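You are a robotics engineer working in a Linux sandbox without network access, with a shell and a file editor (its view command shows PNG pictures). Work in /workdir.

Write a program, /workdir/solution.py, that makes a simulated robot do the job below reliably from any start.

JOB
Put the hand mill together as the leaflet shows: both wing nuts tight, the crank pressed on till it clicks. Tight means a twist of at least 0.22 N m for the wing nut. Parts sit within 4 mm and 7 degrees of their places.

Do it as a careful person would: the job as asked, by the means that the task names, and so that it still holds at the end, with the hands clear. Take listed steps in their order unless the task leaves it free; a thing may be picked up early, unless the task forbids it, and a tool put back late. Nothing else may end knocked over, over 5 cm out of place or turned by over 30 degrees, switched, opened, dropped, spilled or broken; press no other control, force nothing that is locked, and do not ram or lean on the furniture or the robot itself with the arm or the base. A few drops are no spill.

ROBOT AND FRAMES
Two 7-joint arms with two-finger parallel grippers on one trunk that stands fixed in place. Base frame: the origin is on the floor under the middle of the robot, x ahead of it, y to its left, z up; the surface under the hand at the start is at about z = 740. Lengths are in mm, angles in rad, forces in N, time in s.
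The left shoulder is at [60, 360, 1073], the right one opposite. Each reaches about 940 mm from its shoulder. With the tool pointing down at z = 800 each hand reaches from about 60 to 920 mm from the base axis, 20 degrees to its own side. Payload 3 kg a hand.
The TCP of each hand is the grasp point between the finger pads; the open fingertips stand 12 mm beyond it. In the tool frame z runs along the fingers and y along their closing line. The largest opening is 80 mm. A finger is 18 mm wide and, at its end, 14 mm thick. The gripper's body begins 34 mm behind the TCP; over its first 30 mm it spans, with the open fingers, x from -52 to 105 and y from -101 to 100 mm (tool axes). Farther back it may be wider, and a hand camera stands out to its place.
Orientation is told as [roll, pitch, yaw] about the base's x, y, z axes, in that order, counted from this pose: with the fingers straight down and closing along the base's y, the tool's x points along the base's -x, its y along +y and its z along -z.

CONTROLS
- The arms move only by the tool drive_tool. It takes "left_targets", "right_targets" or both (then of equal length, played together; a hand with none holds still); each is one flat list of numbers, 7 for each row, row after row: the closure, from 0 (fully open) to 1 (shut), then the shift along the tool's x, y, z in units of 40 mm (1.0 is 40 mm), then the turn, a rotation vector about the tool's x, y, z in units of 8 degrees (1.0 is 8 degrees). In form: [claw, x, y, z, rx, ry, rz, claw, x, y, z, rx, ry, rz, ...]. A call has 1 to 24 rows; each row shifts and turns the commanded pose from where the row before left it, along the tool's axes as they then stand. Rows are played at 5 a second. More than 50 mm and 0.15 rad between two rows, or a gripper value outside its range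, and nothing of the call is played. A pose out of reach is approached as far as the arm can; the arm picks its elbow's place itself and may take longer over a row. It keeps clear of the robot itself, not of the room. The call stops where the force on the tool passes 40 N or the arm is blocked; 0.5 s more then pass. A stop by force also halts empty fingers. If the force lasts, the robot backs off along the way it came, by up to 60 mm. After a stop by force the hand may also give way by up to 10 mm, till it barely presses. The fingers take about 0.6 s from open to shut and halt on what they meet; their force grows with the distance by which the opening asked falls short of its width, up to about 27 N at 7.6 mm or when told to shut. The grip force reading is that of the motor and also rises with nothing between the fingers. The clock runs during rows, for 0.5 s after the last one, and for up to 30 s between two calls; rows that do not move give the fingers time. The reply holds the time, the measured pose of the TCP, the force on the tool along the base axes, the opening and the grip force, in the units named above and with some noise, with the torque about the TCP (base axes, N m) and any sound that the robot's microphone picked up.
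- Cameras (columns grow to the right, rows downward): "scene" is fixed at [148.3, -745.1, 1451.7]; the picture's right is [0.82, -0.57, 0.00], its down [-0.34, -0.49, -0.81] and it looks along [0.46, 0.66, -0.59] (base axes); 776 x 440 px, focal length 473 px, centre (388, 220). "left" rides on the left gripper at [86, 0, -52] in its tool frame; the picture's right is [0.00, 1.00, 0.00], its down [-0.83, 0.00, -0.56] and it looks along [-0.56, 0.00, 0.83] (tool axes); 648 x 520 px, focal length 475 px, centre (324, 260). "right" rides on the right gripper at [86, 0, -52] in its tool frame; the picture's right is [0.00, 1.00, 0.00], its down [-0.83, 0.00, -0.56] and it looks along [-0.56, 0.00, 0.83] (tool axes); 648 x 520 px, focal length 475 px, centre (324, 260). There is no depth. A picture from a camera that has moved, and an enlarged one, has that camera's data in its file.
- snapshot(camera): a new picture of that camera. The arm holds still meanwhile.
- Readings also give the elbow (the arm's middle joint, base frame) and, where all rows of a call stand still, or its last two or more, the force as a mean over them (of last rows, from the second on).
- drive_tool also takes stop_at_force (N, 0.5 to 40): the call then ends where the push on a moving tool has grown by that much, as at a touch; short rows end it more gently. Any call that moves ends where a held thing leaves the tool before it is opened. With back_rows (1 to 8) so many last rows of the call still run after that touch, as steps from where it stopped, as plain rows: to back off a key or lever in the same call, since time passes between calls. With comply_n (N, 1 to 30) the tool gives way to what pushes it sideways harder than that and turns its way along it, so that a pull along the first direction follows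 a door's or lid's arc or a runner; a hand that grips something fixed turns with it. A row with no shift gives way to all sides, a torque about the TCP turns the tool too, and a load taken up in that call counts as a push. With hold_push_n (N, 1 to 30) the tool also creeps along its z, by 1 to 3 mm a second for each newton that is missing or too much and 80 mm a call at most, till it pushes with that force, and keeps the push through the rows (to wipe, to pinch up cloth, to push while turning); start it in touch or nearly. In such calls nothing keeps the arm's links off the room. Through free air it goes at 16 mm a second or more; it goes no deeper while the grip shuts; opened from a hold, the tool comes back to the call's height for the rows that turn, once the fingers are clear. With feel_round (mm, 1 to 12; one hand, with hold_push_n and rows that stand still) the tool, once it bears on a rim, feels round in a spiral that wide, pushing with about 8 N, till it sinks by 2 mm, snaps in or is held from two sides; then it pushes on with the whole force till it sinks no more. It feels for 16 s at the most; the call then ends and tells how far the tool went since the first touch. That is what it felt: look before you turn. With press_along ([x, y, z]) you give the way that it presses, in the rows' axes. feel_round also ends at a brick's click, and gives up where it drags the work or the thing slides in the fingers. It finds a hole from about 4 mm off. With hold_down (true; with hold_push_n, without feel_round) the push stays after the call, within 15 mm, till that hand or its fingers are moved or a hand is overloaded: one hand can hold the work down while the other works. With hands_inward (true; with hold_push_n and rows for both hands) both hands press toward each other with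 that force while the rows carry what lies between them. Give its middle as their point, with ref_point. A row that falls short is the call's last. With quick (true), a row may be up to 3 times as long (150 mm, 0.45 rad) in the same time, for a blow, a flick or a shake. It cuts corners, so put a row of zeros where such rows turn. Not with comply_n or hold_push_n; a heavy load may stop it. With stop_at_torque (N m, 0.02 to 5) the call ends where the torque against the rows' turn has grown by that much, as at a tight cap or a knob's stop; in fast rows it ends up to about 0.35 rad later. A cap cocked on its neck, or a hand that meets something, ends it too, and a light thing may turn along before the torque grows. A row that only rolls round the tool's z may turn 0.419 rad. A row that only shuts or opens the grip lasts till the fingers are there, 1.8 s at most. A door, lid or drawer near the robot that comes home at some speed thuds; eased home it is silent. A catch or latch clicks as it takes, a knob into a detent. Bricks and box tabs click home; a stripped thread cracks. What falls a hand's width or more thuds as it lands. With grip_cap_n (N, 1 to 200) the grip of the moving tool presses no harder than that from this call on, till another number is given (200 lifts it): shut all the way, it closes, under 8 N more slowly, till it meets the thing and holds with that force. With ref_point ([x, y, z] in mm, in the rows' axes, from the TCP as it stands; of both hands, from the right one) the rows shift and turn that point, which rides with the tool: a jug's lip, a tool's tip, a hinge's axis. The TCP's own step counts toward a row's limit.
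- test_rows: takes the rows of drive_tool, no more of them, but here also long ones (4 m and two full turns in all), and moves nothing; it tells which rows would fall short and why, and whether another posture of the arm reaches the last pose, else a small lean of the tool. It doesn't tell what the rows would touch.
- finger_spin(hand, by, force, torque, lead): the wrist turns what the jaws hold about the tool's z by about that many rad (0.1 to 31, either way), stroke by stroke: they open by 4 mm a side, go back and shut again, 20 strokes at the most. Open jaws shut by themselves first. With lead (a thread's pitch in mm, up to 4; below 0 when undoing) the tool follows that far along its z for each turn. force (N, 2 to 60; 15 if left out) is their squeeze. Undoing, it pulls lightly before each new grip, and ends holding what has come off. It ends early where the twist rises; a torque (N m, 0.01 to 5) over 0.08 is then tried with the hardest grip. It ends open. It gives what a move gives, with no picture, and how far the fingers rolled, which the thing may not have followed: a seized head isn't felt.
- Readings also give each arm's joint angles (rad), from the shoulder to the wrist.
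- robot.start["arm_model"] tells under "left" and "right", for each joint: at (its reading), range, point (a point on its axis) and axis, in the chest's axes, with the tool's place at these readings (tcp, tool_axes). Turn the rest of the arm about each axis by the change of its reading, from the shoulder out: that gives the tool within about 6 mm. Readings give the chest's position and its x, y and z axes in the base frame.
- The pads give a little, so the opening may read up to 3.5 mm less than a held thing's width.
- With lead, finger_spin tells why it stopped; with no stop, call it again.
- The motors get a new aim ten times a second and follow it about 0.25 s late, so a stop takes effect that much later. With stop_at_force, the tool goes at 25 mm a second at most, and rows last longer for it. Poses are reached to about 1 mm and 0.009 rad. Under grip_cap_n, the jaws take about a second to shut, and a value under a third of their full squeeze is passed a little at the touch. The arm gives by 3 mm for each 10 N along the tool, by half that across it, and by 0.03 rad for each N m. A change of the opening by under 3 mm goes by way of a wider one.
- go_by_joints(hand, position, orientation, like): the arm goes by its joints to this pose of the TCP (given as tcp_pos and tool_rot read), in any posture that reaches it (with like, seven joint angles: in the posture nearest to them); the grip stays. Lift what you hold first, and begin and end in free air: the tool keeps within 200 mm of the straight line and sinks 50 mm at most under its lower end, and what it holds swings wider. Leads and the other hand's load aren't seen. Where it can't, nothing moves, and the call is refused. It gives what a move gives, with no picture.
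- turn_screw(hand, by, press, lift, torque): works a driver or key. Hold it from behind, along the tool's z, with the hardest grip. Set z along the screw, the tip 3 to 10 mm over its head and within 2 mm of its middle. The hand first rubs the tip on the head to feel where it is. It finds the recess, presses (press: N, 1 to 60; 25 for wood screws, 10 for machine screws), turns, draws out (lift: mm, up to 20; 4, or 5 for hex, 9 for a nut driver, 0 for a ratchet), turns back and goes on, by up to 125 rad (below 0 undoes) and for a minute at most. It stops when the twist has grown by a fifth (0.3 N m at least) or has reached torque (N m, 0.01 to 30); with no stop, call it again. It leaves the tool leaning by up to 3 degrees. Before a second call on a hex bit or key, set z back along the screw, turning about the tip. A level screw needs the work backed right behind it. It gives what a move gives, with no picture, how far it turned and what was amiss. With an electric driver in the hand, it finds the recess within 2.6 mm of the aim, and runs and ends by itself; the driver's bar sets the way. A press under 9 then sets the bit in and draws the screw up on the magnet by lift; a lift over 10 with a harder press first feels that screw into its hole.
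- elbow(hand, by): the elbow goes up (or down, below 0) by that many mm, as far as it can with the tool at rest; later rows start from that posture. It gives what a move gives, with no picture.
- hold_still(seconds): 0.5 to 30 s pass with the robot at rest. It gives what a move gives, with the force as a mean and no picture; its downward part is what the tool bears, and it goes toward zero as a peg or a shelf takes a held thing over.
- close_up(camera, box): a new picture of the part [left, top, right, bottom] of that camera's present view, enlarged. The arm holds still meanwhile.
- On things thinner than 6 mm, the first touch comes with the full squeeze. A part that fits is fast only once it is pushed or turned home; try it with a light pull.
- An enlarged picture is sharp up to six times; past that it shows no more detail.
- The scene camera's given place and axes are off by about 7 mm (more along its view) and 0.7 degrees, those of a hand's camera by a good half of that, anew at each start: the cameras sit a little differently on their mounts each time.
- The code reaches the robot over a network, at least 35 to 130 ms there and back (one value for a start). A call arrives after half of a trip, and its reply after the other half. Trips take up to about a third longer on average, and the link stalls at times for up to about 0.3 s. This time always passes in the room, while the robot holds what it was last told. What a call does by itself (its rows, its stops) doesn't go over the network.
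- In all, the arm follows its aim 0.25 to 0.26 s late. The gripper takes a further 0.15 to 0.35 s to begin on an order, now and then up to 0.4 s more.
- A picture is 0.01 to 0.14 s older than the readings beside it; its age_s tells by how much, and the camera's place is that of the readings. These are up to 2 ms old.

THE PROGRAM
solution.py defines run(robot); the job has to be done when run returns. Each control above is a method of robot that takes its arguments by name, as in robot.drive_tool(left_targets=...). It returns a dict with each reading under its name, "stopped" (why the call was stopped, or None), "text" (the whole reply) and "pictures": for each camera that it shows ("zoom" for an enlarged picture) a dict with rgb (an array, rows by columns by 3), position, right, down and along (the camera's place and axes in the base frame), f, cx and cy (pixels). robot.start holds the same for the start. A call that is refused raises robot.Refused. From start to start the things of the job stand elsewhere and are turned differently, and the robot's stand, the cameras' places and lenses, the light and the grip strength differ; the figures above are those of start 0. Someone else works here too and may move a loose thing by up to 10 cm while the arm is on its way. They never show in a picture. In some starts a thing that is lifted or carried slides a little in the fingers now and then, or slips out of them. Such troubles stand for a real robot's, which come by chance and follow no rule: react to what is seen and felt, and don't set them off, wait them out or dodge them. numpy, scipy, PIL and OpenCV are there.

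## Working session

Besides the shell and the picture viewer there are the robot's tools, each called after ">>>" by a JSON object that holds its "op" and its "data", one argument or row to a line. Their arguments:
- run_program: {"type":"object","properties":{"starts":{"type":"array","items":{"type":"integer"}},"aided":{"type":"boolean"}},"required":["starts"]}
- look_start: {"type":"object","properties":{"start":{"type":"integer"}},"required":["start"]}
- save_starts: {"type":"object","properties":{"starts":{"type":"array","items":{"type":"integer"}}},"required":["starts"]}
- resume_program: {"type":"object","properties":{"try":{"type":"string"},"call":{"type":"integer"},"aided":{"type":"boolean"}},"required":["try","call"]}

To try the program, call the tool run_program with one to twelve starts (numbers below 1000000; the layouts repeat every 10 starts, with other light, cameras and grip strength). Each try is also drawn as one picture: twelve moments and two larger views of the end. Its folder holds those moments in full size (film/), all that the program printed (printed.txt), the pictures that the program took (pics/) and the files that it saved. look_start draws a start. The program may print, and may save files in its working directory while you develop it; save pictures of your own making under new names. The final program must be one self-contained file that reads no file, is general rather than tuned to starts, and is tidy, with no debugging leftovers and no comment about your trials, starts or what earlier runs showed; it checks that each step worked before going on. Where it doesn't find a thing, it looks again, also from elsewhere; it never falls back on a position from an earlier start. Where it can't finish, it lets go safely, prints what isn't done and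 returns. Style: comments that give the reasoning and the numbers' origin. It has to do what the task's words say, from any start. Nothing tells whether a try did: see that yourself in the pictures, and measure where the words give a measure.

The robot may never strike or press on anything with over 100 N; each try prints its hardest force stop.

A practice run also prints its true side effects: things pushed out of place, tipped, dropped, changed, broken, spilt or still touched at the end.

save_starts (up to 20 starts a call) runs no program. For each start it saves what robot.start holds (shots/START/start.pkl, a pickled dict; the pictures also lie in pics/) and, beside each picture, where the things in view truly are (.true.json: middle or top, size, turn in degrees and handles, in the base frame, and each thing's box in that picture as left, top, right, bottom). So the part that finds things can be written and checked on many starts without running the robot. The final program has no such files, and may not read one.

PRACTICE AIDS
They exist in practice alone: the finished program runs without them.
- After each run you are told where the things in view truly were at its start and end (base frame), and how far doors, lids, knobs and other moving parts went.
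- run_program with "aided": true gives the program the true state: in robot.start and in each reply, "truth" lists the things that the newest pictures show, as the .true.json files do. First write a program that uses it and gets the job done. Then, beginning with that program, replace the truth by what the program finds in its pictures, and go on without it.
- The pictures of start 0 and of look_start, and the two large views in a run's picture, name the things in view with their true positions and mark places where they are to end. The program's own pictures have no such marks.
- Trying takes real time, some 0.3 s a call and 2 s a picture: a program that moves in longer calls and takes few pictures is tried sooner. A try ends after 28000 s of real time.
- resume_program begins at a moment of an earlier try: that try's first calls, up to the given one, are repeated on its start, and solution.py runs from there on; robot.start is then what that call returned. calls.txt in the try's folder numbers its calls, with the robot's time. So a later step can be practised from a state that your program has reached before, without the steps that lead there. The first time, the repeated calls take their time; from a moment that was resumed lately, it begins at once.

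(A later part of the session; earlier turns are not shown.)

>>> {"op": "run_program", "data": {
  "starts": [52,53,54,55,56,57,58,59,60,61],
  "aided": true
}}

```text
start 52: the program ran to its end; ended at 815 s after 658 calls; force stops 0; side effects: none; picture: runs/029_start52/film.png
truly, at the start (base frame, mm): mill auger middle [611.0, 302.0, 758.0], turned -32.0 degrees; eared grinding plate middle [910.0, 278.0, 787.0], turned 0.0 degrees; hubbed grinding plate middle [910.0, 353.0, 786.0], turned 121.0 degrees; mill bridge middle [746.0, 64.0, 750.0], turned 96.0 degrees; mill hopper middle [809.0, -251.0, 782.0], turned 15.0 degrees; wing nut middle [717.0, 133.0, 751.0], turned 10.0 degrees; wing nut middle [593.0, 109.0, 751.0], turned -99.0 degrees; mill crank middle [589.0, -306.0, 752.0], turned 177.0 degrees
truly, at the end (base frame, mm): mill auger middle [650.0, -79.0, 879.0], turned 2.0 degrees; eared grinding plate middle [650.0, -26.0, 879.0], turned -90.0 degrees; hubbed grinding plate middle [684.0, 33.0, 754.0], turned 145.0 degrees; mill bridge middle [756.0, 42.0, 750.0], turned 120.0 degrees; mill hopper middle [809.0, -251.0, 782.0], turned 15.0 degrees; wing nut middle [730.0, 219.0, 751.0], turned 60.0 degrees; wing nut middle [591.0, 141.0, 751.0], turned -94.0 degrees; mill crank middle [589.0, -306.0, 752.0], turned 177.0 degrees
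Trying again: there is no place to put the wing nut down.
Trying again: the hubbed plate slipped out of the fingers.
Trying again: the fingers did not get hold of the hubbed plate.
Trying again: the fingers did not get hold of the hubbed plate.
Trying again: the fingers did not get hold of the hubbed plate.
Trying again: the fingers did not get hold of the hubbed plate.
Trying again: the fingers did not get hold of the hubbed plate.
Stopped: the fingers did not get hold of the hubbed plate.
Not done: hubbed plate, bridge, wing nut, wing nut, crank, hopper

start 53: the program ran to its end; ended at 878 s after 535 calls; force stops 0; side effects: none; picture: runs/029_start53/film.png
truly, at the start (base frame, mm): mill auger middle [570.0, 293.0, 758.0], turned -6.0 degrees; eared grinding plate middle [910.0, 278.0, 787.0], turned 0.0 degrees; hubbed grinding plate middle [910.0, 353.0, 786.0], turned 121.0 degrees; mill bridge middle [745.0, 165.0, 750.0], turned 80.0 degrees; mill hopper middle [735.0, -197.0, 782.0], turned 38.0 degrees; wing nut middle [680.0, 86.0, 751.0], turned 167.0 degrees; wing nut middle [794.0, 376.0, 751.0], turned 69.0 degrees; mill crank middle [694.0, -396.0, 752.0], turned 162.0 degrees
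truly, at the end (base frame, mm): mill auger middle [650.0, -79.0, 879.0], turned 1.0 degrees; eared grinding plate middle [651.0, 43.0, 783.0], turned -2.0 degrees; hubbed grinding plate middle [910.0, 353.0, 786.0], turned 121.0 degrees; mill bridge middle [745.0, 165.0, 750.0], turned 80.0 degrees; mill hopper middle [735.0, -197.0, 782.0], turned 38.0 degrees; wing nut middle [691.0, 301.0, 751.0], turned 166.0 degrees; wing nut middle [794.0, 376.0, 751.0], turned 69.0 degrees; mill crank middle [694.0, -396.0, 752.0], turned 162.0 degrees
Trying again: the eared plate slipped out of the fingers.
Trying again: the eared plate keeps being elsewhere.
Trying again: the eared plate keeps being elsewhere.
Trying again: the eared plate keeps being elsewhere.
Trying again: the eared plate keeps being elsewhere.
Trying again: the eared plate keeps being elsewhere.
Stopped: the eared plate keeps being elsewhere.
Not done: eared plate, hubbed plate, bridge, wing nut, wing nut, crank, hopper

start 54: the program ran to its end; ended at 844 s after 664 calls; force stops 0; side effects: none; picture: runs/029_start54/film.png
truly, at the start (base frame, mm): mill auger middle [609.0, 233.0, 758.0], turned 0.0 degrees; eared grinding plate middle [910.0, 178.0, 787.0], turned 0.0 degrees; hubbed grinding plate middle [910.0, 253.0, 786.0], turned 121.0 degrees; mill bridge middle [629.0, -1.0, 750.0], turned 81.0 degrees; mill hopper middle [653.0, -335.0, 782.0], turned 161.0 degrees; wing nut middle [658.0, 82.0, 751.0], turned -88.0 degrees; wing nut middle [739.0, 298.0, 751.0], turned 163.0 degrees; mill crank middle [668.0, -486.0, 752.0], turned -177.0 degrees; leaflet middle [962.0, -207.0, 873.0], turned -87.0 degrees
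truly, at the end (base frame, mm): mill auger middle [650.0, -179.0, 879.0], turned 2.0 degrees; eared grinding plate middle [650.0, -126.0, 879.0], turned 88.0 degrees; hubbed grinding plate middle [650.0, -109.0, 878.0], turned 3.0 degrees; mill bridge middle [650.0, -101.0, 879.0], turned 89.0 degrees; mill hopper middle [625.0, -655.0, 772.0], turned -176.0 degrees; wing nut middle [590.0, -74.0, 880.0], turned -180.0 degrees; wing nut middle [707.0, -79.0, 751.0], turned 94.0 degrees; mill crank middle [668.0, -486.0, 752.0], turned -177.0 degrees
gain: the fingers did not get hold of the hopper.
Trying again: the hopper slipped out of the fingers.
Trying again: the bridge slipped out of the fingers.
Trying again: the wing nut slipped out of the fingers.
Trying again: the wing nut lies where it cannot be gripped.
Trying again: the wing nut lies where it cannot be gripped.
Trying again: the wing nut lies where it cannot be gripped.
Trying again: the wing nut lies where it cannot be gripped.
Trying again: the wing nut lies where it cannot be gripped.
Stopped: the wing nut lies where it cannot be gripped.
Not done: wing nut, crank, hopper

start 55: the program ran to its end; ended at 1169 s after 887 calls; force stops 0; side effects: none; picture: runs/029_start55/film.png
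truly, at the start (base frame, mm): mill auger middle [583.0, 255.0, 758.0], turned 20.0 degrees; eared grinding plate middle [910.0, 228.0, 787.0], turned 0.0 degrees; hubbed grinding plate middle [910.0, 303.0, 786.0], turned 121.0 degrees; mill bridge middle [708.0, 74.0, 750.0], turned 113.0 degrees; mill hopper middle [786.0, -242.0, 782.0], turned -42.0 degrees; wing nut middle [814.0, 347.0, 751.0], turned 79.0 degrees; wing nut middle [685.0, 336.0, 751.0], turned 153.0 degrees; mill crank middle [606.0, -380.0, 752.0], turned -153.0 degrees
truly, at the end (base frame, mm): eared grinding plate middle [650.0, -77.0, 879.0], turned -178.0 degrees; hubbed grinding plate middle [651.0, -58.0, 878.0], turned 0.0 degrees; mill bridge middle [650.0, -52.0, 879.0], turned 180.0 degrees; mill hopper middle [576.0, -152.0, 772.0], turned 57.0 degrees; wing nut middle [710.0, -24.0, 880.0], turned 0.0 degrees; wing nut middle [590.0, -24.0, 880.0], turned -180.0 degrees; mill crank middle [659.0, -235.0, 833.0], turned 179.0 degrees
Trying again: the hubbed plate slipped out of the fingers.
Trying again: the hopper slipped out of the fingers.
Trying again: the hopper lies where it cannot be gripped.
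Trying again: the hopper lies where it cannot be gripped.
Trying again: the hopper lies where it cannot be gripped.
Trying again: the hopper lies where it cannot be gripped.
Trying again: the hopper lies where it cannot be gripped.
Stopped: the hopper lies where it cannot be gripped.
Not done: hopper

start 56: the program ran to its end; ended at 374 s after 342 calls; force stops 0; side effects: none; picture: runs/029_start56/film.png
truly, at the start (base frame, mm): mill auger middle [610.0, 287.0, 758.0], turned 3.0 degrees; eared grinding plate middle [960.0, 228.0, 787.0], turned 0.0 degrees; hubbed grinding plate middle [960.0, 303.0, 786.0], turned 121.0 degrees; mill bridge middle [740.0, 26.0, 750.0], turned 90.0 degrees; mill hopper middle [796.0, -176.0, 782.0], turned 39.0 degrees; wing nut middle [814.0, 117.0, 751.0], turned 159.0 degrees; wing nut middle [715.0, 265.0, 751.0], turned -33.0 degrees; mill crank middle [740.0, -338.0, 752.0], turned 166.0 degrees
truly, at the end (base frame, mm): eared grinding plate middle [700.0, -76.0, 879.0], turned 81.0 degrees; hubbed grinding plate middle [700.0, -59.0, 878.0], turned 178.0 degrees; mill bridge middle [699.0, -52.0, 879.0], turned 90.0 degrees; mill hopper middle [796.0, -176.0, 782.0], turned 39.0 degrees; wing nut middle [814.0, 117.0, 751.0], turned 159.0 degrees; wing nut middle [640.0, -33.0, 751.0], turned 91.0 degrees; mill crank middle [740.0, -338.0, 752.0], turned 166.0 degrees
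Trying again: the wing nut slipped out of the fingers.
Trying again: the wing nut lies where it cannot be gripped.
Trying again: the wing nut lies where it cannot be gripped.
Trying again: the wing nut lies where it cannot be gripped.
Trying again: the wing nut lies where it cannot be gripped.
Trying again: the wing nut lies where it cannot be gripped.
Stopped: the wing nut lies where it cannot be gripped.
Not done: wing nut, wing nut, crank, hopper

start 57: the program ran to its end; ended at 712 s after 557 calls; force stops 0; side effects: none; picture: runs/029_start57/film.png
truly, at the start (base frame, mm): mill auger middle [596.0, 328.0, 758.0], turned 2.0 degrees; eared grinding plate middle [910.0, 278.0, 787.0], turned 0.0 degrees; hubbed grinding plate middle [910.0, 353.0, 786.0], turned 121.0 degrees; mill bridge middle [731.0, 166.0, 750.0], turned 80.0 degrees; mill hopper middle [745.0, -209.0, 782.0], turned -20.0 degrees; wing nut middle [767.0, 403.0, 751.0], turned -113.0 degrees; wing nut middle [586.0, 60.0, 751.0], turned -116.0 degrees; mill crank middle [693.0, -398.0, 752.0], turned 148.0 degrees
truly, at the end (base frame, mm): eared grinding plate middle [650.0, -26.0, 879.0], turned 92.0 degrees; hubbed grinding plate middle [650.0, -9.0, 878.0], turned 15.0 degrees; mill bridge middle [650.0, -1.0, 879.0], turned 88.0 degrees; mill hopper middle [745.0, -209.0, 782.0], turned -20.0 degrees; wing nut middle [710.0, 15.0, 751.0], turned -98.0 degrees; wing nut middle [590.0, 26.0, 880.0], turned -180.0 degrees; mill crank middle [693.0, -398.0, 752.0], turned 148.0 degrees
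Trying again: the wing nut slipped out of the fingers.
Trying again: the wing nut slipped out of the fingers.
Trying again: the wing nut lies where it cannot be gripped.
Trying again: the wing nut lies where it cannot be gripped.
Trying again: the wing nut lies where it cannot be gripped.
Trying again: the wing nut lies where it cannot be gripped.
Trying again: the wing nut lies where it cannot be gripped.
Stopped: the wing nut lies where it cannot be gripped.
Not done: wing nut, crank, hopper

start 58: the program ran to its end; ended at 626 s after 1297 calls; force stops 0; side effects: mill disc on the floor; picture: runs/029_start58/film.png
truly, at the start (base frame, mm): mill auger middle [678.0, 280.0, 758.0], turned -6.0 degrees; eared grinding plate middle [910.0, 228.0, 787.0], turned 0.0 degrees; hubbed grinding plate middle [910.0, 303.0, 786.0], turned 121.0 degrees; mill bridge middle [622.0, 72.0, 750.0], turned 84.0 degrees; mill hopper middle [813.0, -296.0, 782.0], turned 100.0 degrees; wing nut middle [794.0, 122.0, 751.0], turned 151.0 degrees; wing nut middle [782.0, 301.0, 751.0], turned 12.0 degrees; mill crank middle [631.0, -345.0, 752.0], turned 173.0 degrees
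truly, at the end (base frame, mm): eared grinding plate middle [650.0, -76.0, 879.0], turned -90.0 degrees; hubbed grinding plate middle [856.0, 195.0, 14.0], turned 65.0 degrees; mill bridge middle [622.0, 72.0, 750.0], turned 84.0 degrees; mill hopper middle [813.0, -296.0, 782.0], turned 100.0 degrees; wing nut middle [794.0, 122.0, 751.0], turned 151.0 degrees; wing nut middle [782.0, 301.0, 751.0], turned 12.0 degrees; mill crank middle [631.0, -345.0, 752.0], turned 173.0 degrees
Trying again: the hubbed plate slipped out of the fingers.
Trying again: the hubbed plate lies where it cannot be gripped.
Trying again: the hubbed plate lies where it cannot be gripped.
Trying again: the hubbed plate lies where it cannot be gripped.
Trying again: the hubbed plate lies where it cannot be gripped.
Trying again: the hubbed plate lies where it cannot be gripped.
Stopped: the hubbed plate lies where it cannot be gripped.
Not done: hubbed plate, bridge, wing nut, wing nut, crank, hopper

start 59: the program ran to its end; ended at 105 s after 106 calls; force stops 0; side effects: none; picture: runs/029_start59/film.png
truly, at the start (base frame, mm): mill auger middle [591.0, 399.0, 758.0], turned 4.0 degrees; eared grinding plate middle [910.0, 378.0, 787.0], turned 0.0 degrees; hubbed grinding plate middle [910.0, 453.0, 786.0], turned 121.0 degrees; mill bridge middle [633.0, 252.0, 750.0], turned 104.0 degrees; mill hopper middle [722.0, -117.0, 782.0], turned -27.0 degrees; wing nut middle [646.0, 119.0, 751.0], turned 12.0 degrees; wing nut middle [820.0, 315.0, 751.0], turned -98.0 degrees; mill crank middle [609.0, -293.0, 752.0], turned 160.0 degrees
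truly, at the end (base frame, mm): mill auger middle [591.0, 399.0, 758.0], turned 4.0 degrees; eared grinding plate middle [910.0, 378.0, 787.0], turned 0.0 degrees; hubbed grinding plate middle [910.0, 453.0, 786.0], turned 121.0 degrees; mill bridge middle [633.0, 252.0, 750.0], turned 104.0 degrees; wing nut middle [820.0, 315.0, 751.0], turned -98.0 degrees; mill crank middle [609.0, -293.0, 752.0], turned 160.0 degrees
Trying again: the wing nut lies where it cannot be gripped.
Trying again: the wing nut lies where it cannot be gripped.
Trying again: the wing nut lies where it cannot be gripped.
Trying again: the wing nut lies where it cannot be gripped.
Trying again: the wing nut lies where it cannot be gripped.
Trying again: the wing nut lies where it cannot be gripped.
Stopped: the wing nut lies where it cannot be gripped.
Not done: auger, eared plate, hubbed plate, bridge, wing nut, wing nut, crank, hopper

start 60: the program ran to its end; ended at 1006 s after 742 calls; force stops 0; side effects: mill disc on the floor; picture: runs/029_start60/film.png
truly, at the start (base frame, mm): mill auger middle [566.0, 243.0, 758.0], turned -13.0 degrees; eared grinding plate middle [910.0, 178.0, 787.0], turned 0.0 degrees; hubbed grinding plate middle [910.0, 253.0, 786.0], turned 121.0 degrees; mill bridge middle [684.0, 26.0, 750.0], turned 73.0 degrees; mill hopper middle [820.0, -364.0, 782.0], turned 80.0 degrees; wing nut middle [842.0, 361.0, 751.0], turned -107.0 degrees; wing nut middle [671.0, 304.0, 751.0], turned -131.0 degrees; mill crank middle [660.0, -440.0, 752.0], turned 153.0 degrees
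truly, at the end (base frame, mm): mill auger middle [650.0, -179.0, 879.0], turned 180.0 degrees; eared grinding plate middle [650.0, -126.0, 879.0], turned -1.0 degrees; hubbed grinding plate middle [361.0, 410.0, 14.0], turned 88.0 degrees; mill bridge middle [684.0, 26.0, 750.0], turned 76.0 degrees; mill hopper middle [820.0, -364.0, 782.0], turned 80.0 degrees; wing nut middle [842.0, 361.0, 751.0], turned -107.0 degrees; wing nut middle [671.0, 304.0, 751.0], turned -131.0 degrees; mill crank middle [660.0, -440.0, 752.0], turned 153.0 degrees
Trying again: the auger slipped out of the fingers.
Trying again: the hubbed plate slipped out of the fingers.
Trying again: the hubbed plate is not to be seen.
Trying again: the hubbed plate is not to be seen.
Trying again: the hubbed plate is not to be seen.
Trying again: the hubbed plate is not to be seen.
Trying again: the hubbed plate is not to be seen.
Stopped: the hubbed plate is not to be seen.
Not done: hubbed plate, bridge, wing nut, wing nut, crank, hopper

start 61: the program ran to its end; ended at 756 s after 549 calls; force stops 0; side effects: none; picture: runs/029_start61/film.png
truly, at the start (base frame, mm): mill auger middle [680.0, 192.0, 758.0], turned 24.0 degrees; eared grinding plate middle [910.0, 178.0, 787.0], turned 0.0 degrees; hubbed grinding plate middle [910.0, 253.0, 786.0], turned 121.0 degrees; mill bridge middle [648.0, -4.0, 750.0], turned 90.0 degrees; mill hopper middle [775.0, -390.0, 782.0], turned 115.0 degrees; wing nut middle [780.0, 205.0, 751.0], turned -25.0 degrees; wing nut middle [606.0, -60.0, 751.0], turned 26.0 degrees; mill crank middle [596.0, -394.0, 752.0], turned 179.0 degrees
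truly, at the end (base frame, mm): eared grinding plate middle [650.0, -126.0, 879.0], turned 90.0 degrees; hubbed grinding plate middle [705.0, -36.0, 754.0], turned 128.0 degrees; mill bridge middle [611.0, 281.0, 750.0], turned 92.0 degrees; mill hopper middle [775.0, -390.0, 782.0], turned 115.0 degrees; wing nut middle [780.0, 205.0, 751.0], turned -25.0 degrees; wing nut middle [611.0, 84.0, 751.0], turned 74.0 degrees; mill crank middle [610.0, -499.0, 752.0], turned 179.0 degrees
ain: the auger slipped out of the fingers.
Trying again: the bridge lay too close to the auger.
Trying again: the hubbed plate slipped out of the fingers.
Trying again: the fingers did not get hold of the hubbed plate.
Trying again: the fingers did not get hold of the hubbed plate.
Trying again: the fingers did not get hold of the hubbed plate.
Trying again: the fingers did not get hold of the hubbed plate.
Trying again: the fingers did not get hold of the hubbed plate.
Stopped: the fingers did not get hold of the hubbed plate.
Not done: hubbed plate, bridge, wing nut, wing nut, crank, hopper
```

```bash
cd /workdir && head -30 runs/029_start59/log.txt | cut -c1-210; echo; sed -n 1,28p runs/029_start52/log.txt | cut -c1-210; grep -A26 "LET SLIP hubbed" runs/029_start52/log.txt | cut -c1-210
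```

```text
[   0 #0] saw mill [649.5  44.3 837.8] s1.61  1
slips {1: 5.685633085152378, 2: 8.01428736353122, 4: 19.12399159658204}
[  47 #41]    touch left left [ 0.  -0.1 -9.8] F [-0.4 -0.8  0.2] w 0.0
[  50 #43] felt 1.8 -> 880.3
[  50 #43] mill [650.1  70.7 880.3] [3.7 0.5 0.4] e0.81 [array([-5. , -1.4, -5.7,  4.3, -0.1, -6.1]), array([ 2.6, -0.6,  3. ,  0.4,  0.3,  1. ])]
[  74 #62] survey leaflet [1067  102  874]; block [ 840 -309  750]; rack [913 413 752]; auger [591 399 759]; eared plate [912 379 788]; hubbed plate [910 453 787]; bridge [634 252 750]; wing nut [646 120 751]; 
[  76 #64] pick wing nut False 79.9 
[  78 #66] pick wing nut False 79.8 
Trying again: the wing nut lies where it cannot be gripped.
[  80 #68] pick wing nut False 79.9 
[  82 #70] pick wing nut False 79.8 
Trying again: the wing nut lies where it cannot be gripped.
[  85 #76] pick wing nut False 79.9 
[  86 #78] pick wing nut False 79.8 
Trying again: the wing nut lies where it cannot be gripped.
[  88 #80] pick wing nut False 79.9 
[  90 #82] pick wing nut False 79.8 
Trying again: the wing nut lies where it cannot be gripped.
[  93 #88] pick wing nut False 79.9 
[  95 #90] pick wing nut False 79.8 
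Trying again: the wing nut lies where it cannot be gripped.
[  96 #92] pick wing nut False 79.9 
[  98 #94] pick wing nut False 79.8 
Trying again: the wing nut lies where it cannot be gripped.
[ 101 #100] pick wing nut False 79.9 
[ 103 #102] pick wing nut False 79.8 
Stopped: the wing nut lies where it cannot be gripped.
Not done: auger, eared plate, hubbed plate, bridge, wing nut, wing nut, crank, hopper

[   0 #0] saw mill [649.2 -54.9 834.6] s1.58  1
slips {0: 21.78147414833535, 2: 7.48952967792466, 4: 13.945406246399234, 5: 1.3468392738287922}
      reach: left hand would fall short: (row 8: the arm is stretched; short by 6.0 mm and 0.052 rad; no clear posture reac
[  46 #41]    touch left left [-1.5 -0.3 -9.4] F [ 0.  -0.4  0.7] w 0.1
[  48 #43] felt 1.4 -> 880.0
[  48 #43] mill [650.3 -29.9 880. ] [-0.1 -1.6  1.2] e0.82 [array([ 1.7, -2.4,  1.9, -0.7, -0.8, -5.2]), array([ 0.5, -0.7, -3.7, -7.2, -4.5,  0.6])]
[  65 #56] survey leaflet [1072   26  874]; block [ 842 -411  751]; rack [912 310 752]; auger [611 301 758]; eared plate [911 277 787]; hubbed plate [910 351 786]; bridge [747  61 750]; wing nut [594 107 750]; 
[  72 #62] saw wing nut [717.1 132.4 750.2] s1.66  err[ 0.1 -0.6 -0.8] tilt0 2
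[  86 #76] pick wing nut True 13.3 8
[  86 #80] LET SLIP wing nut [718.3, 152.9, 770.4] 2.1
[  91 #81]  held wing nut e0.76 e0.81  slide [-2.6 -2.4  2.8] [-148.9  195.7   20.1] rel [  11.2  135.8 -126.2] [ 939.7 1337.3 1569.4]  err[ 3.  -2.7 12.3] tilt4 [3]
[ 101 #88]    touch left left [ -0.6  -0.4 -16.8] F [ 0.4 -0.1  0. ] w 2.1
[ 104 #92]  held wing nut e0.81  slide [-2.1 -2.   2.5] [-67.5 210.6  -0.2] rel [ -18.7  166.4 -106.2] [1185.3 1415.  1301.1]  err[ 5.4 -2.3 11.3] tilt14 [4]
[ 106 #94]    touch left left [  0.7   1.6 -17.1] F [-0.2 -0.6 -0.2] w 2.1
[ 110 #98]  held wing nut e0.80  slide [-2.5 -2.2  0.9] [-56.7 242.7 -20.9] rel [  20.1  203.7 -104.1] [ 558.2 1907.3 1880.5]  err[ 3.2  1.  11.6] tilt9 [5]
[ 113 #100]    touch left left [  0.2   0.6 -16.7] F [-0.1 -1.1 -0.1] w 2.1
[ 117 #104]  held wing nut e0.83  slide [-1.9 -2.9  1.1] [-10.  314.1 -87.2] rel [  20.9  164.9 -106.1] [1083.5 1463.7 1329.3]  err[ 2.6 -1.3 10.5] tilt10 [6]
[ 123 #111]    touch left left [ -0.6   0.  -15.8] F [-0.2 -0.4  0.1] w 2.1
[ 127 #115]  held wing nut e0.82  slide [-1.  -3.1  3.1] [-59.2 320.1 -83.8] rel [ -17.9  165.2 -105.3] [ 593.1 1826.4 1926.8]  err[ 4.1  1.8 10.3] tilt10 [7]
[ 134 #122]    touch left left [ -0.1   0.  -15.9] F [-0.1  0.7  0.2] w 2.1
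[ 137 #126]  held wing nut e0.81  slide [-1.  -4.4  2.2] [  17.1  321.  -102.3] rel [  19.8  245.1 -107. ] [1179.  1407.2 1307. ]  err[ 4.7 -1.6  9.6] tilt11 [8]
[ 144 #133]    touch left left [ -0.2  -0.7 -14.5] F [-0.3 -0.4  0.4] w 2.1
[ 148 #137]  held wing nut e0.81  slide [-0.1 -4.9  3.2] [-21.5 331.1 -89.9] rel [  19.9  166.5 -104.8] [ 587.8 1834.5 1923.2]  err[3.9 3.2 8.9] tilt8 [9]
[ 155 #144]    touch left left [ -0.3   0.3 -13.9] F [0.  0.5 0.5] w 2.1
[ 160 #148]  held wing nut e0.81  slide [ 0.5 -3.9  4.4] [-45.2 334.1 -70.3] rel [  23.4  205.  -104.5] [1430.7  725.3  783.6]  err[ 4.2 -4.9 10.1] tilt9 [10]
[ 167 #155]    touch left left [  0.    0.6 -14.7] F [ 0.1 -0.4  1.1] w 2.1
[ 170 #159]  held wing nut e0.82  slide [ 1.7 -3.3  6.3] [-116.1  338.8  -33.2] rel [  61.8  165.3 -104.9] [1107.7 1259.5 1398.5]  err[7.4 1.1 9.7] tilt10 [11]
[ 177 #166]    touch left left [  0.2   0.5 -14.9] F [ 0.5 -0.3 -0.8] w 2.1
[ 507 #454] LET SLIP hubbed plate [638.8, 24.4, 913.5] 0.0
[ 511 #454] LOST hubbed plate [649.8  33.7 879.5] [([633.0, 108.0, 754.0], 180, 141.0)]
Trying again: the hubbed plate slipped out of the fingers.
[ 529 #464] examine hubbed plate True s1.63 e0.78  [633.3 107.2 753.8] tilt 180  err[ 0.3 -0.8 -0.2] tilt180 [47, 48, 49]
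[ 529 #464] pick hubbed plate False 79.9 
[ 545 #470] saw hubbed plate [633.3 107.  753.9] s1.72  err[ 0.3 -1.  -0.1] tilt180 50
Trying again: the fingers did not get hold of the hubbed plate.
      reach: left hand would fall short: (row 2: joint 6 at its end (1 is at the shoulder); short by 22.0 mm and 0.14 rad; 
[ 570 #488] pick hubbed plate False 79.9 
      reach: left hand would fall short: (row 22: joint 2, 7 at its end (1 is at the shoulder); short by 13.0 mm and 0.017 
[ 582 #495] no hubbed plate s0.59 51
[ 582 #495] LOST hubbed plate [633.3 107.  753.9] [([659.0, 109.0, 754.0], 180, 115.0)]
[ 601 #506] examine hubbed plate True s1.65 e0.79  [659.8 108.5 753.6] tilt 180  err[ 0.8 -0.5 -0.4] tilt180 [52, 53, 54]
[ 614 #510] saw hubbed plate [659.6 108.2 753.9] s1.74  err[ 0.6 -0.8 -0.1] tilt180 55
Trying again: the fingers did not get hold of the hubbed plate.
[ 630 #525] pick hubbed plate False 80.0 
[ 632 #530] no hubbed plate s0.77 56
[ 632 #530] LOST hubbed plate [659.6 108.2 753.9] [([684.0, 109.0, 754.0], 180, 116.0)]
[ 654 #541] examine hubbed plate True s1.61 e0.79  [684.9 108.2 753.7] tilt 180  err[ 0.9 -0.8 -0.3] tilt180 [57, 58, 59]
      reach: left hand would fall short: (row 16: joint 2, 7 at its end (1 is at the shoulder); short by 8.0 mm and 0.14 ra
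[ 662 #547] saw hubbed plate [684.6 108.4 753.7] s1.65  err[ 0.6 -0.6 -0.3] tilt180 60
Trying again: the fingers did not get hold of the hubbed plate.
[ 680 #562] pick hubbed plate False 79.5 
      reach: left hand would fall short: (row 16: joint 2, 7 at its end (1 is at the shoulder); short by 15.0 mm and 0.14 r
[ 686 #570] no hubbed plate s0.62 61
[ 686 #570] LOST hubbed plate [684.6 108.4 753.7] [([685.0, 83.0, 754.0], 180, 127.0)]
[ 702 #580] examine hubbed plate True s1.60 e0.80  [685.9  82.8 753.6] tilt 180  err[ 0.9 -0.2 -0.4] tilt180 [62, 63, 64]
```

```bash
cd /workdir && grep -A16 "LET SLIP" runs/029_start53/log.txt | cut -c1-210; grep -A12 "LET SLIP hubbed" runs/029_start55/log.txt | cut -c1-210;  grep -A8 "LET SLIP hubbed" runs/029_start58/log.txt | cut -c1-210; grep -h "LET SLIP" runs/029*/log.txt; grep -h "STOP" runs/029*/log.txt | cut -c1-200
```

```text
[ 200 #171] LET SLIP eared plate [640.0, 42.3, 915.0] 0.1
[ 204 #171] LOST eared plate [650.4  42.7 880.7] [([651.0, 43.0, 783.0], 90, -2.0)]
Trying again: the eared plate slipped out of the fingers.
[ 219 #181] examine eared plate True s1.63 e0.77  [650.9  43.1 783.5] tilt 90  err[-0.1  0.1  0.5] tilt90 [16, 17, 18]
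[ 219 #181] pick eared plate False 80.3 
[ 234 #187] no eared plate s1.08 19
[ 234 #187] LOST eared plate [650.9  43.1 783.5] [([651.0, 43.0, 783.0], 90, -2.0)]
[ 251 #197] examine eared plate True s1.60 e0.77  [650.9  43.1 783.6] tilt 90  err[-0.1  0.1  0.6] tilt90 [20, 21, 22]
[ 261 #201] no eared plate s1.05 23
[ 261 #201] LOST eared plate [650.9  43.1 783.6] [([651.0, 43.0, 783.0], 90, -2.0)]
[ 277 #211] examine eared plate True s1.68 e0.78  [650.9  43.2 783.5] tilt 90  err[-0.1  0.2  0.5] tilt90 [24, 25, 26]
[ 287 #215] no eared plate s1.04 27
[ 287 #215] LOST eared plate [650.9  43.2 783.5] [([651.0, 43.0, 783.0], 90, -2.0)]
[ 304 #225] examine eared plate True s1.61 e0.78  [650.9  43.2 783.6] tilt 90  err[-0.1  0.2  0.6] tilt90 [28, 29, 30]
[ 314 #229] no eared plate s1.06 31
[ 314 #229] LOST eared plate [650.9  43.2 783.6] [([651.0, 43.0, 783.0], 90, -2.0)]
Trying again: the eared plate keeps being elsewhere.
[ 219 #200] LET SLIP hubbed plate [639.5, -22.5, 956.7] 0.2
[ 228 #200] LOST hubbed plate [650.6 -13.1 923.2] [([650.0, 143.0, 754.0], 0, -86.0)]
Trying again: the hubbed plate slipped out of the fingers.
[ 244 #210] examine hubbed plate True s1.76 e0.81  [650.  143.5 754.5] tilt 0  err[0.  0.5 0.5] tilt0 [23, 24, 25]
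[ 253 #214] saw hubbed plate [649.5 142.6 754.7] s1.80  err[-0.5 -0.4  0.7] tilt0 26
[ 267 #228] pick hubbed plate True 29.7 2
[ 271 #232]  held hubbed plate e0.86  slide [ 0.3 -0.7  0.8] [-4.3  0.7 -0.3] rel [ 1.5 43.2 -0.4] [ 1.8 -8.6 -2.1]  err[0.7 0.7 0.3] tilt90 [27, 28]
[ 277 #240]  held hubbed plate e0.86  slide [ 0.3 -0.7  1. ] [-5.2  0.8 -0.5] rel [ 0.7 36.9  0.2] [ 3.1  4.1 -3.3]  err[-0.1  0.4  0.8] tilt90 [29, 30]
[ 282 #245] on hubbed plate [16.8  0.3  1.5]
[ 300 #254]    touch left left [ 1.7 -3.3 -2.6] F [-0.5  0.  -0.5] w 0.1
[ 303 #256] pushed hubbed plate [0. 0. 0.]
[ 303 #258]  inspect hubbed plate e0.83  [-0.2  1.7  6.2]  err[-0.1  0.3  0.7] tilt90 [31, 32]
[ 303 #258] == DONE hubbed plate real 356
[ 208 #177] LET SLIP hubbed plate [640.6, -28.8, 916.6] 0.0
[ 213 #177] LOST hubbed plate [651.1 -18.4 880.9] [([855.0, 195.0, 15.0], 176, 67.0)]
Trying again: the hubbed plate slipped out of the fingers.
[ 217 #181] examine hubbed plate False s0.69  [19]
[ 224 #184] examine hubbed plate False s0.75  [20]
[ 229 #187] examine hubbed plate False s0.62  [21]
[ 238 #191] examine hubbed plate False s0.63  [22]
[ 243 #194] examine hubbed plate False s0.00  [23]
[ 246 #197] examine hubbed plate False s0.68  [24]
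[  86 #80] LET SLIP wing nut [718.3, 152.9, 770.4] 2.1
[ 386 #356] LET SLIP auger [650.3, 9.8, 881.2] 36.0
[ 507 #454] LET SLIP hubbed plate [638.8, 24.4, 913.5] 0.0
[ 200 #171] LET SLIP eared plate [640.0, 42.3, 915.0] 0.1
[ 141 #126] LET SLIP hopper [632.9, -619.6, 845.6] 0.1
[ 388 #340] LET SLIP bridge [591.2, -37.7, 885.9] 0.0
[ 793 #614] LET SLIP wing nut [709.5, -47.5, 880.0] 0.0
[ 219 #200] LET SLIP hubbed plate [639.5, -22.5, 956.7] 0.2
[1121 #837] LET SLIP hopper [617.3, -304.4, 1053.8] 0.0
[ 314 #292] LET SLIP wing nut [639.6, -4.9, 879.1] 0.0
[  99 #87] LET SLIP wing nut [689.5, 299.8, 783.0] 0.4
[ 658 #504] LET SLIP wing nut [709.5, 52.9, 879.9] 0.1
[ 208 #177] LET SLIP hubbed plate [640.6, -28.8, 916.6] 0.0
[  98 #88] LET SLIP auger [650.1, 0.3, 880.3] 0.0
[ 239 #209] LET SLIP hubbed plate [639.2, -74.7, 964.0] 0.0
[ 205 #166] LET SLIP auger [648.8, 2.5, 879.2] 0.0
[ 431 #348] LET SLIP hubbed plate [638.3, -82.1, 912.5] 0.0
     [ 200 #170] STOP None ['heard: thud'] [-0.1 -0.2 -0.1] [640.   42.3 915. ] 16.8
     [ 388 #339] STOP None ['heard: thud'] [0.8 0.5 0.4] [591.2 -37.7 885.8] 29.1
     [ 793 #613] STOP None ['heard: thud'] [-0.7  0.9  0. ] [709.5 -47.5 880. ] 24.0
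     [ 219 #199] STOP None ['heard: thud'] [ 0.4 -0.8  0.1] [639.5 -22.5 956.6] 16.7
     [1055 #789] STOP None ['heard: snap'] [ 0.6 -5.5 -1.5] [ 745.7 -248.6  884.5] 23.6
     [1121 #836] STOP None ['heard: thud'] [-0.3 -0.3 -0.4] [ 617.3 -304.4 1053.8] 12.3
     [ 314 #291] STOP None ['heard: thud'] [-0.6  0.2  0. ] [639.6  -4.9 879. ] 24.2
     [ 658 #503] STOP None ['heard: thud'] [-0.5 -1.  -0.2] [709.5  53.  879.9] 24.2
     [ 208 #176] STOP None ['heard: thud, thud'] [ 0.  -0.8  0.6] [640.6 -28.8 916.6] 16.8
     [  98 #87] STOP None ['heard: thud'] [ 0.2  0.3 -0.4] [650.3   0.4 880.4] 45.7
     [ 239 #208] STOP None ['heard: thud, thud, thud'] [0.  0.2 0.2] [639.2 -74.7 964. ] 16.8
     [ 126 #100] STOP stopped in row 7 (right hand): the held thing left the tool; the commanded pose is now the measured one [] [ 0.5 -0.8 -0.3] [ 603.  -427.3  785.8] 0.0
     [ 205 #165] STOP None ['heard: thud'] [ 0.3 -0.2  0.9] [648.8   2.5 879.1] 45.8
     [ 431 #347] STOP None ['heard: thud'] [0.3 0.3 0.4] [638.3 -82.1 912.5] 17.0
```

```bash
cd /workdir && cat mk.sh && cat ed.py && wc -l src/*.py && ls runs | tail -15
```

```text
cd /workdir; if [ "$1" = final ]; then cat src/*.py > solution.py; else cat src/*.py dbg.py $1 > solution.py; fi; python3 -c "exec(open('solution.py').read())"
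def sub(f,a,b):
    s=open(f).read(); assert s.count(a)==1,(f,a,s.count(a)); open(f,'w').write(s.replace(a,b))
def between(f,a,b,new):
    s=open(f).read(); i=s.index(a); j=s.index(b,i) if b else len(s); open(f,'w').write(s[:i]+new+s[j:])
G,A,V,R,B,J,P='src/27_grips.py','src/30_arm.py','src/40_vision.py','src/50_room.py','src/60_bench.py','src/70_job.py','src/25_parts.py'
  100 src/10_geom.py
  133 src/20_shape.py
  119 src/25_parts.py
  170 src/27_grips.py
  128 src/30_arm.py
  270 src/40_vision.py
   75 src/50_room.py
  351 src/60_bench.py
  289 src/70_job.py
 1635 total
028_start47
028_start48
028_start49
028_start50
028_start51
029_start52
029_start53
029_start54
029_start55
029_start56
029_start57
029_start58
029_start59
029_start60
029_start61
```

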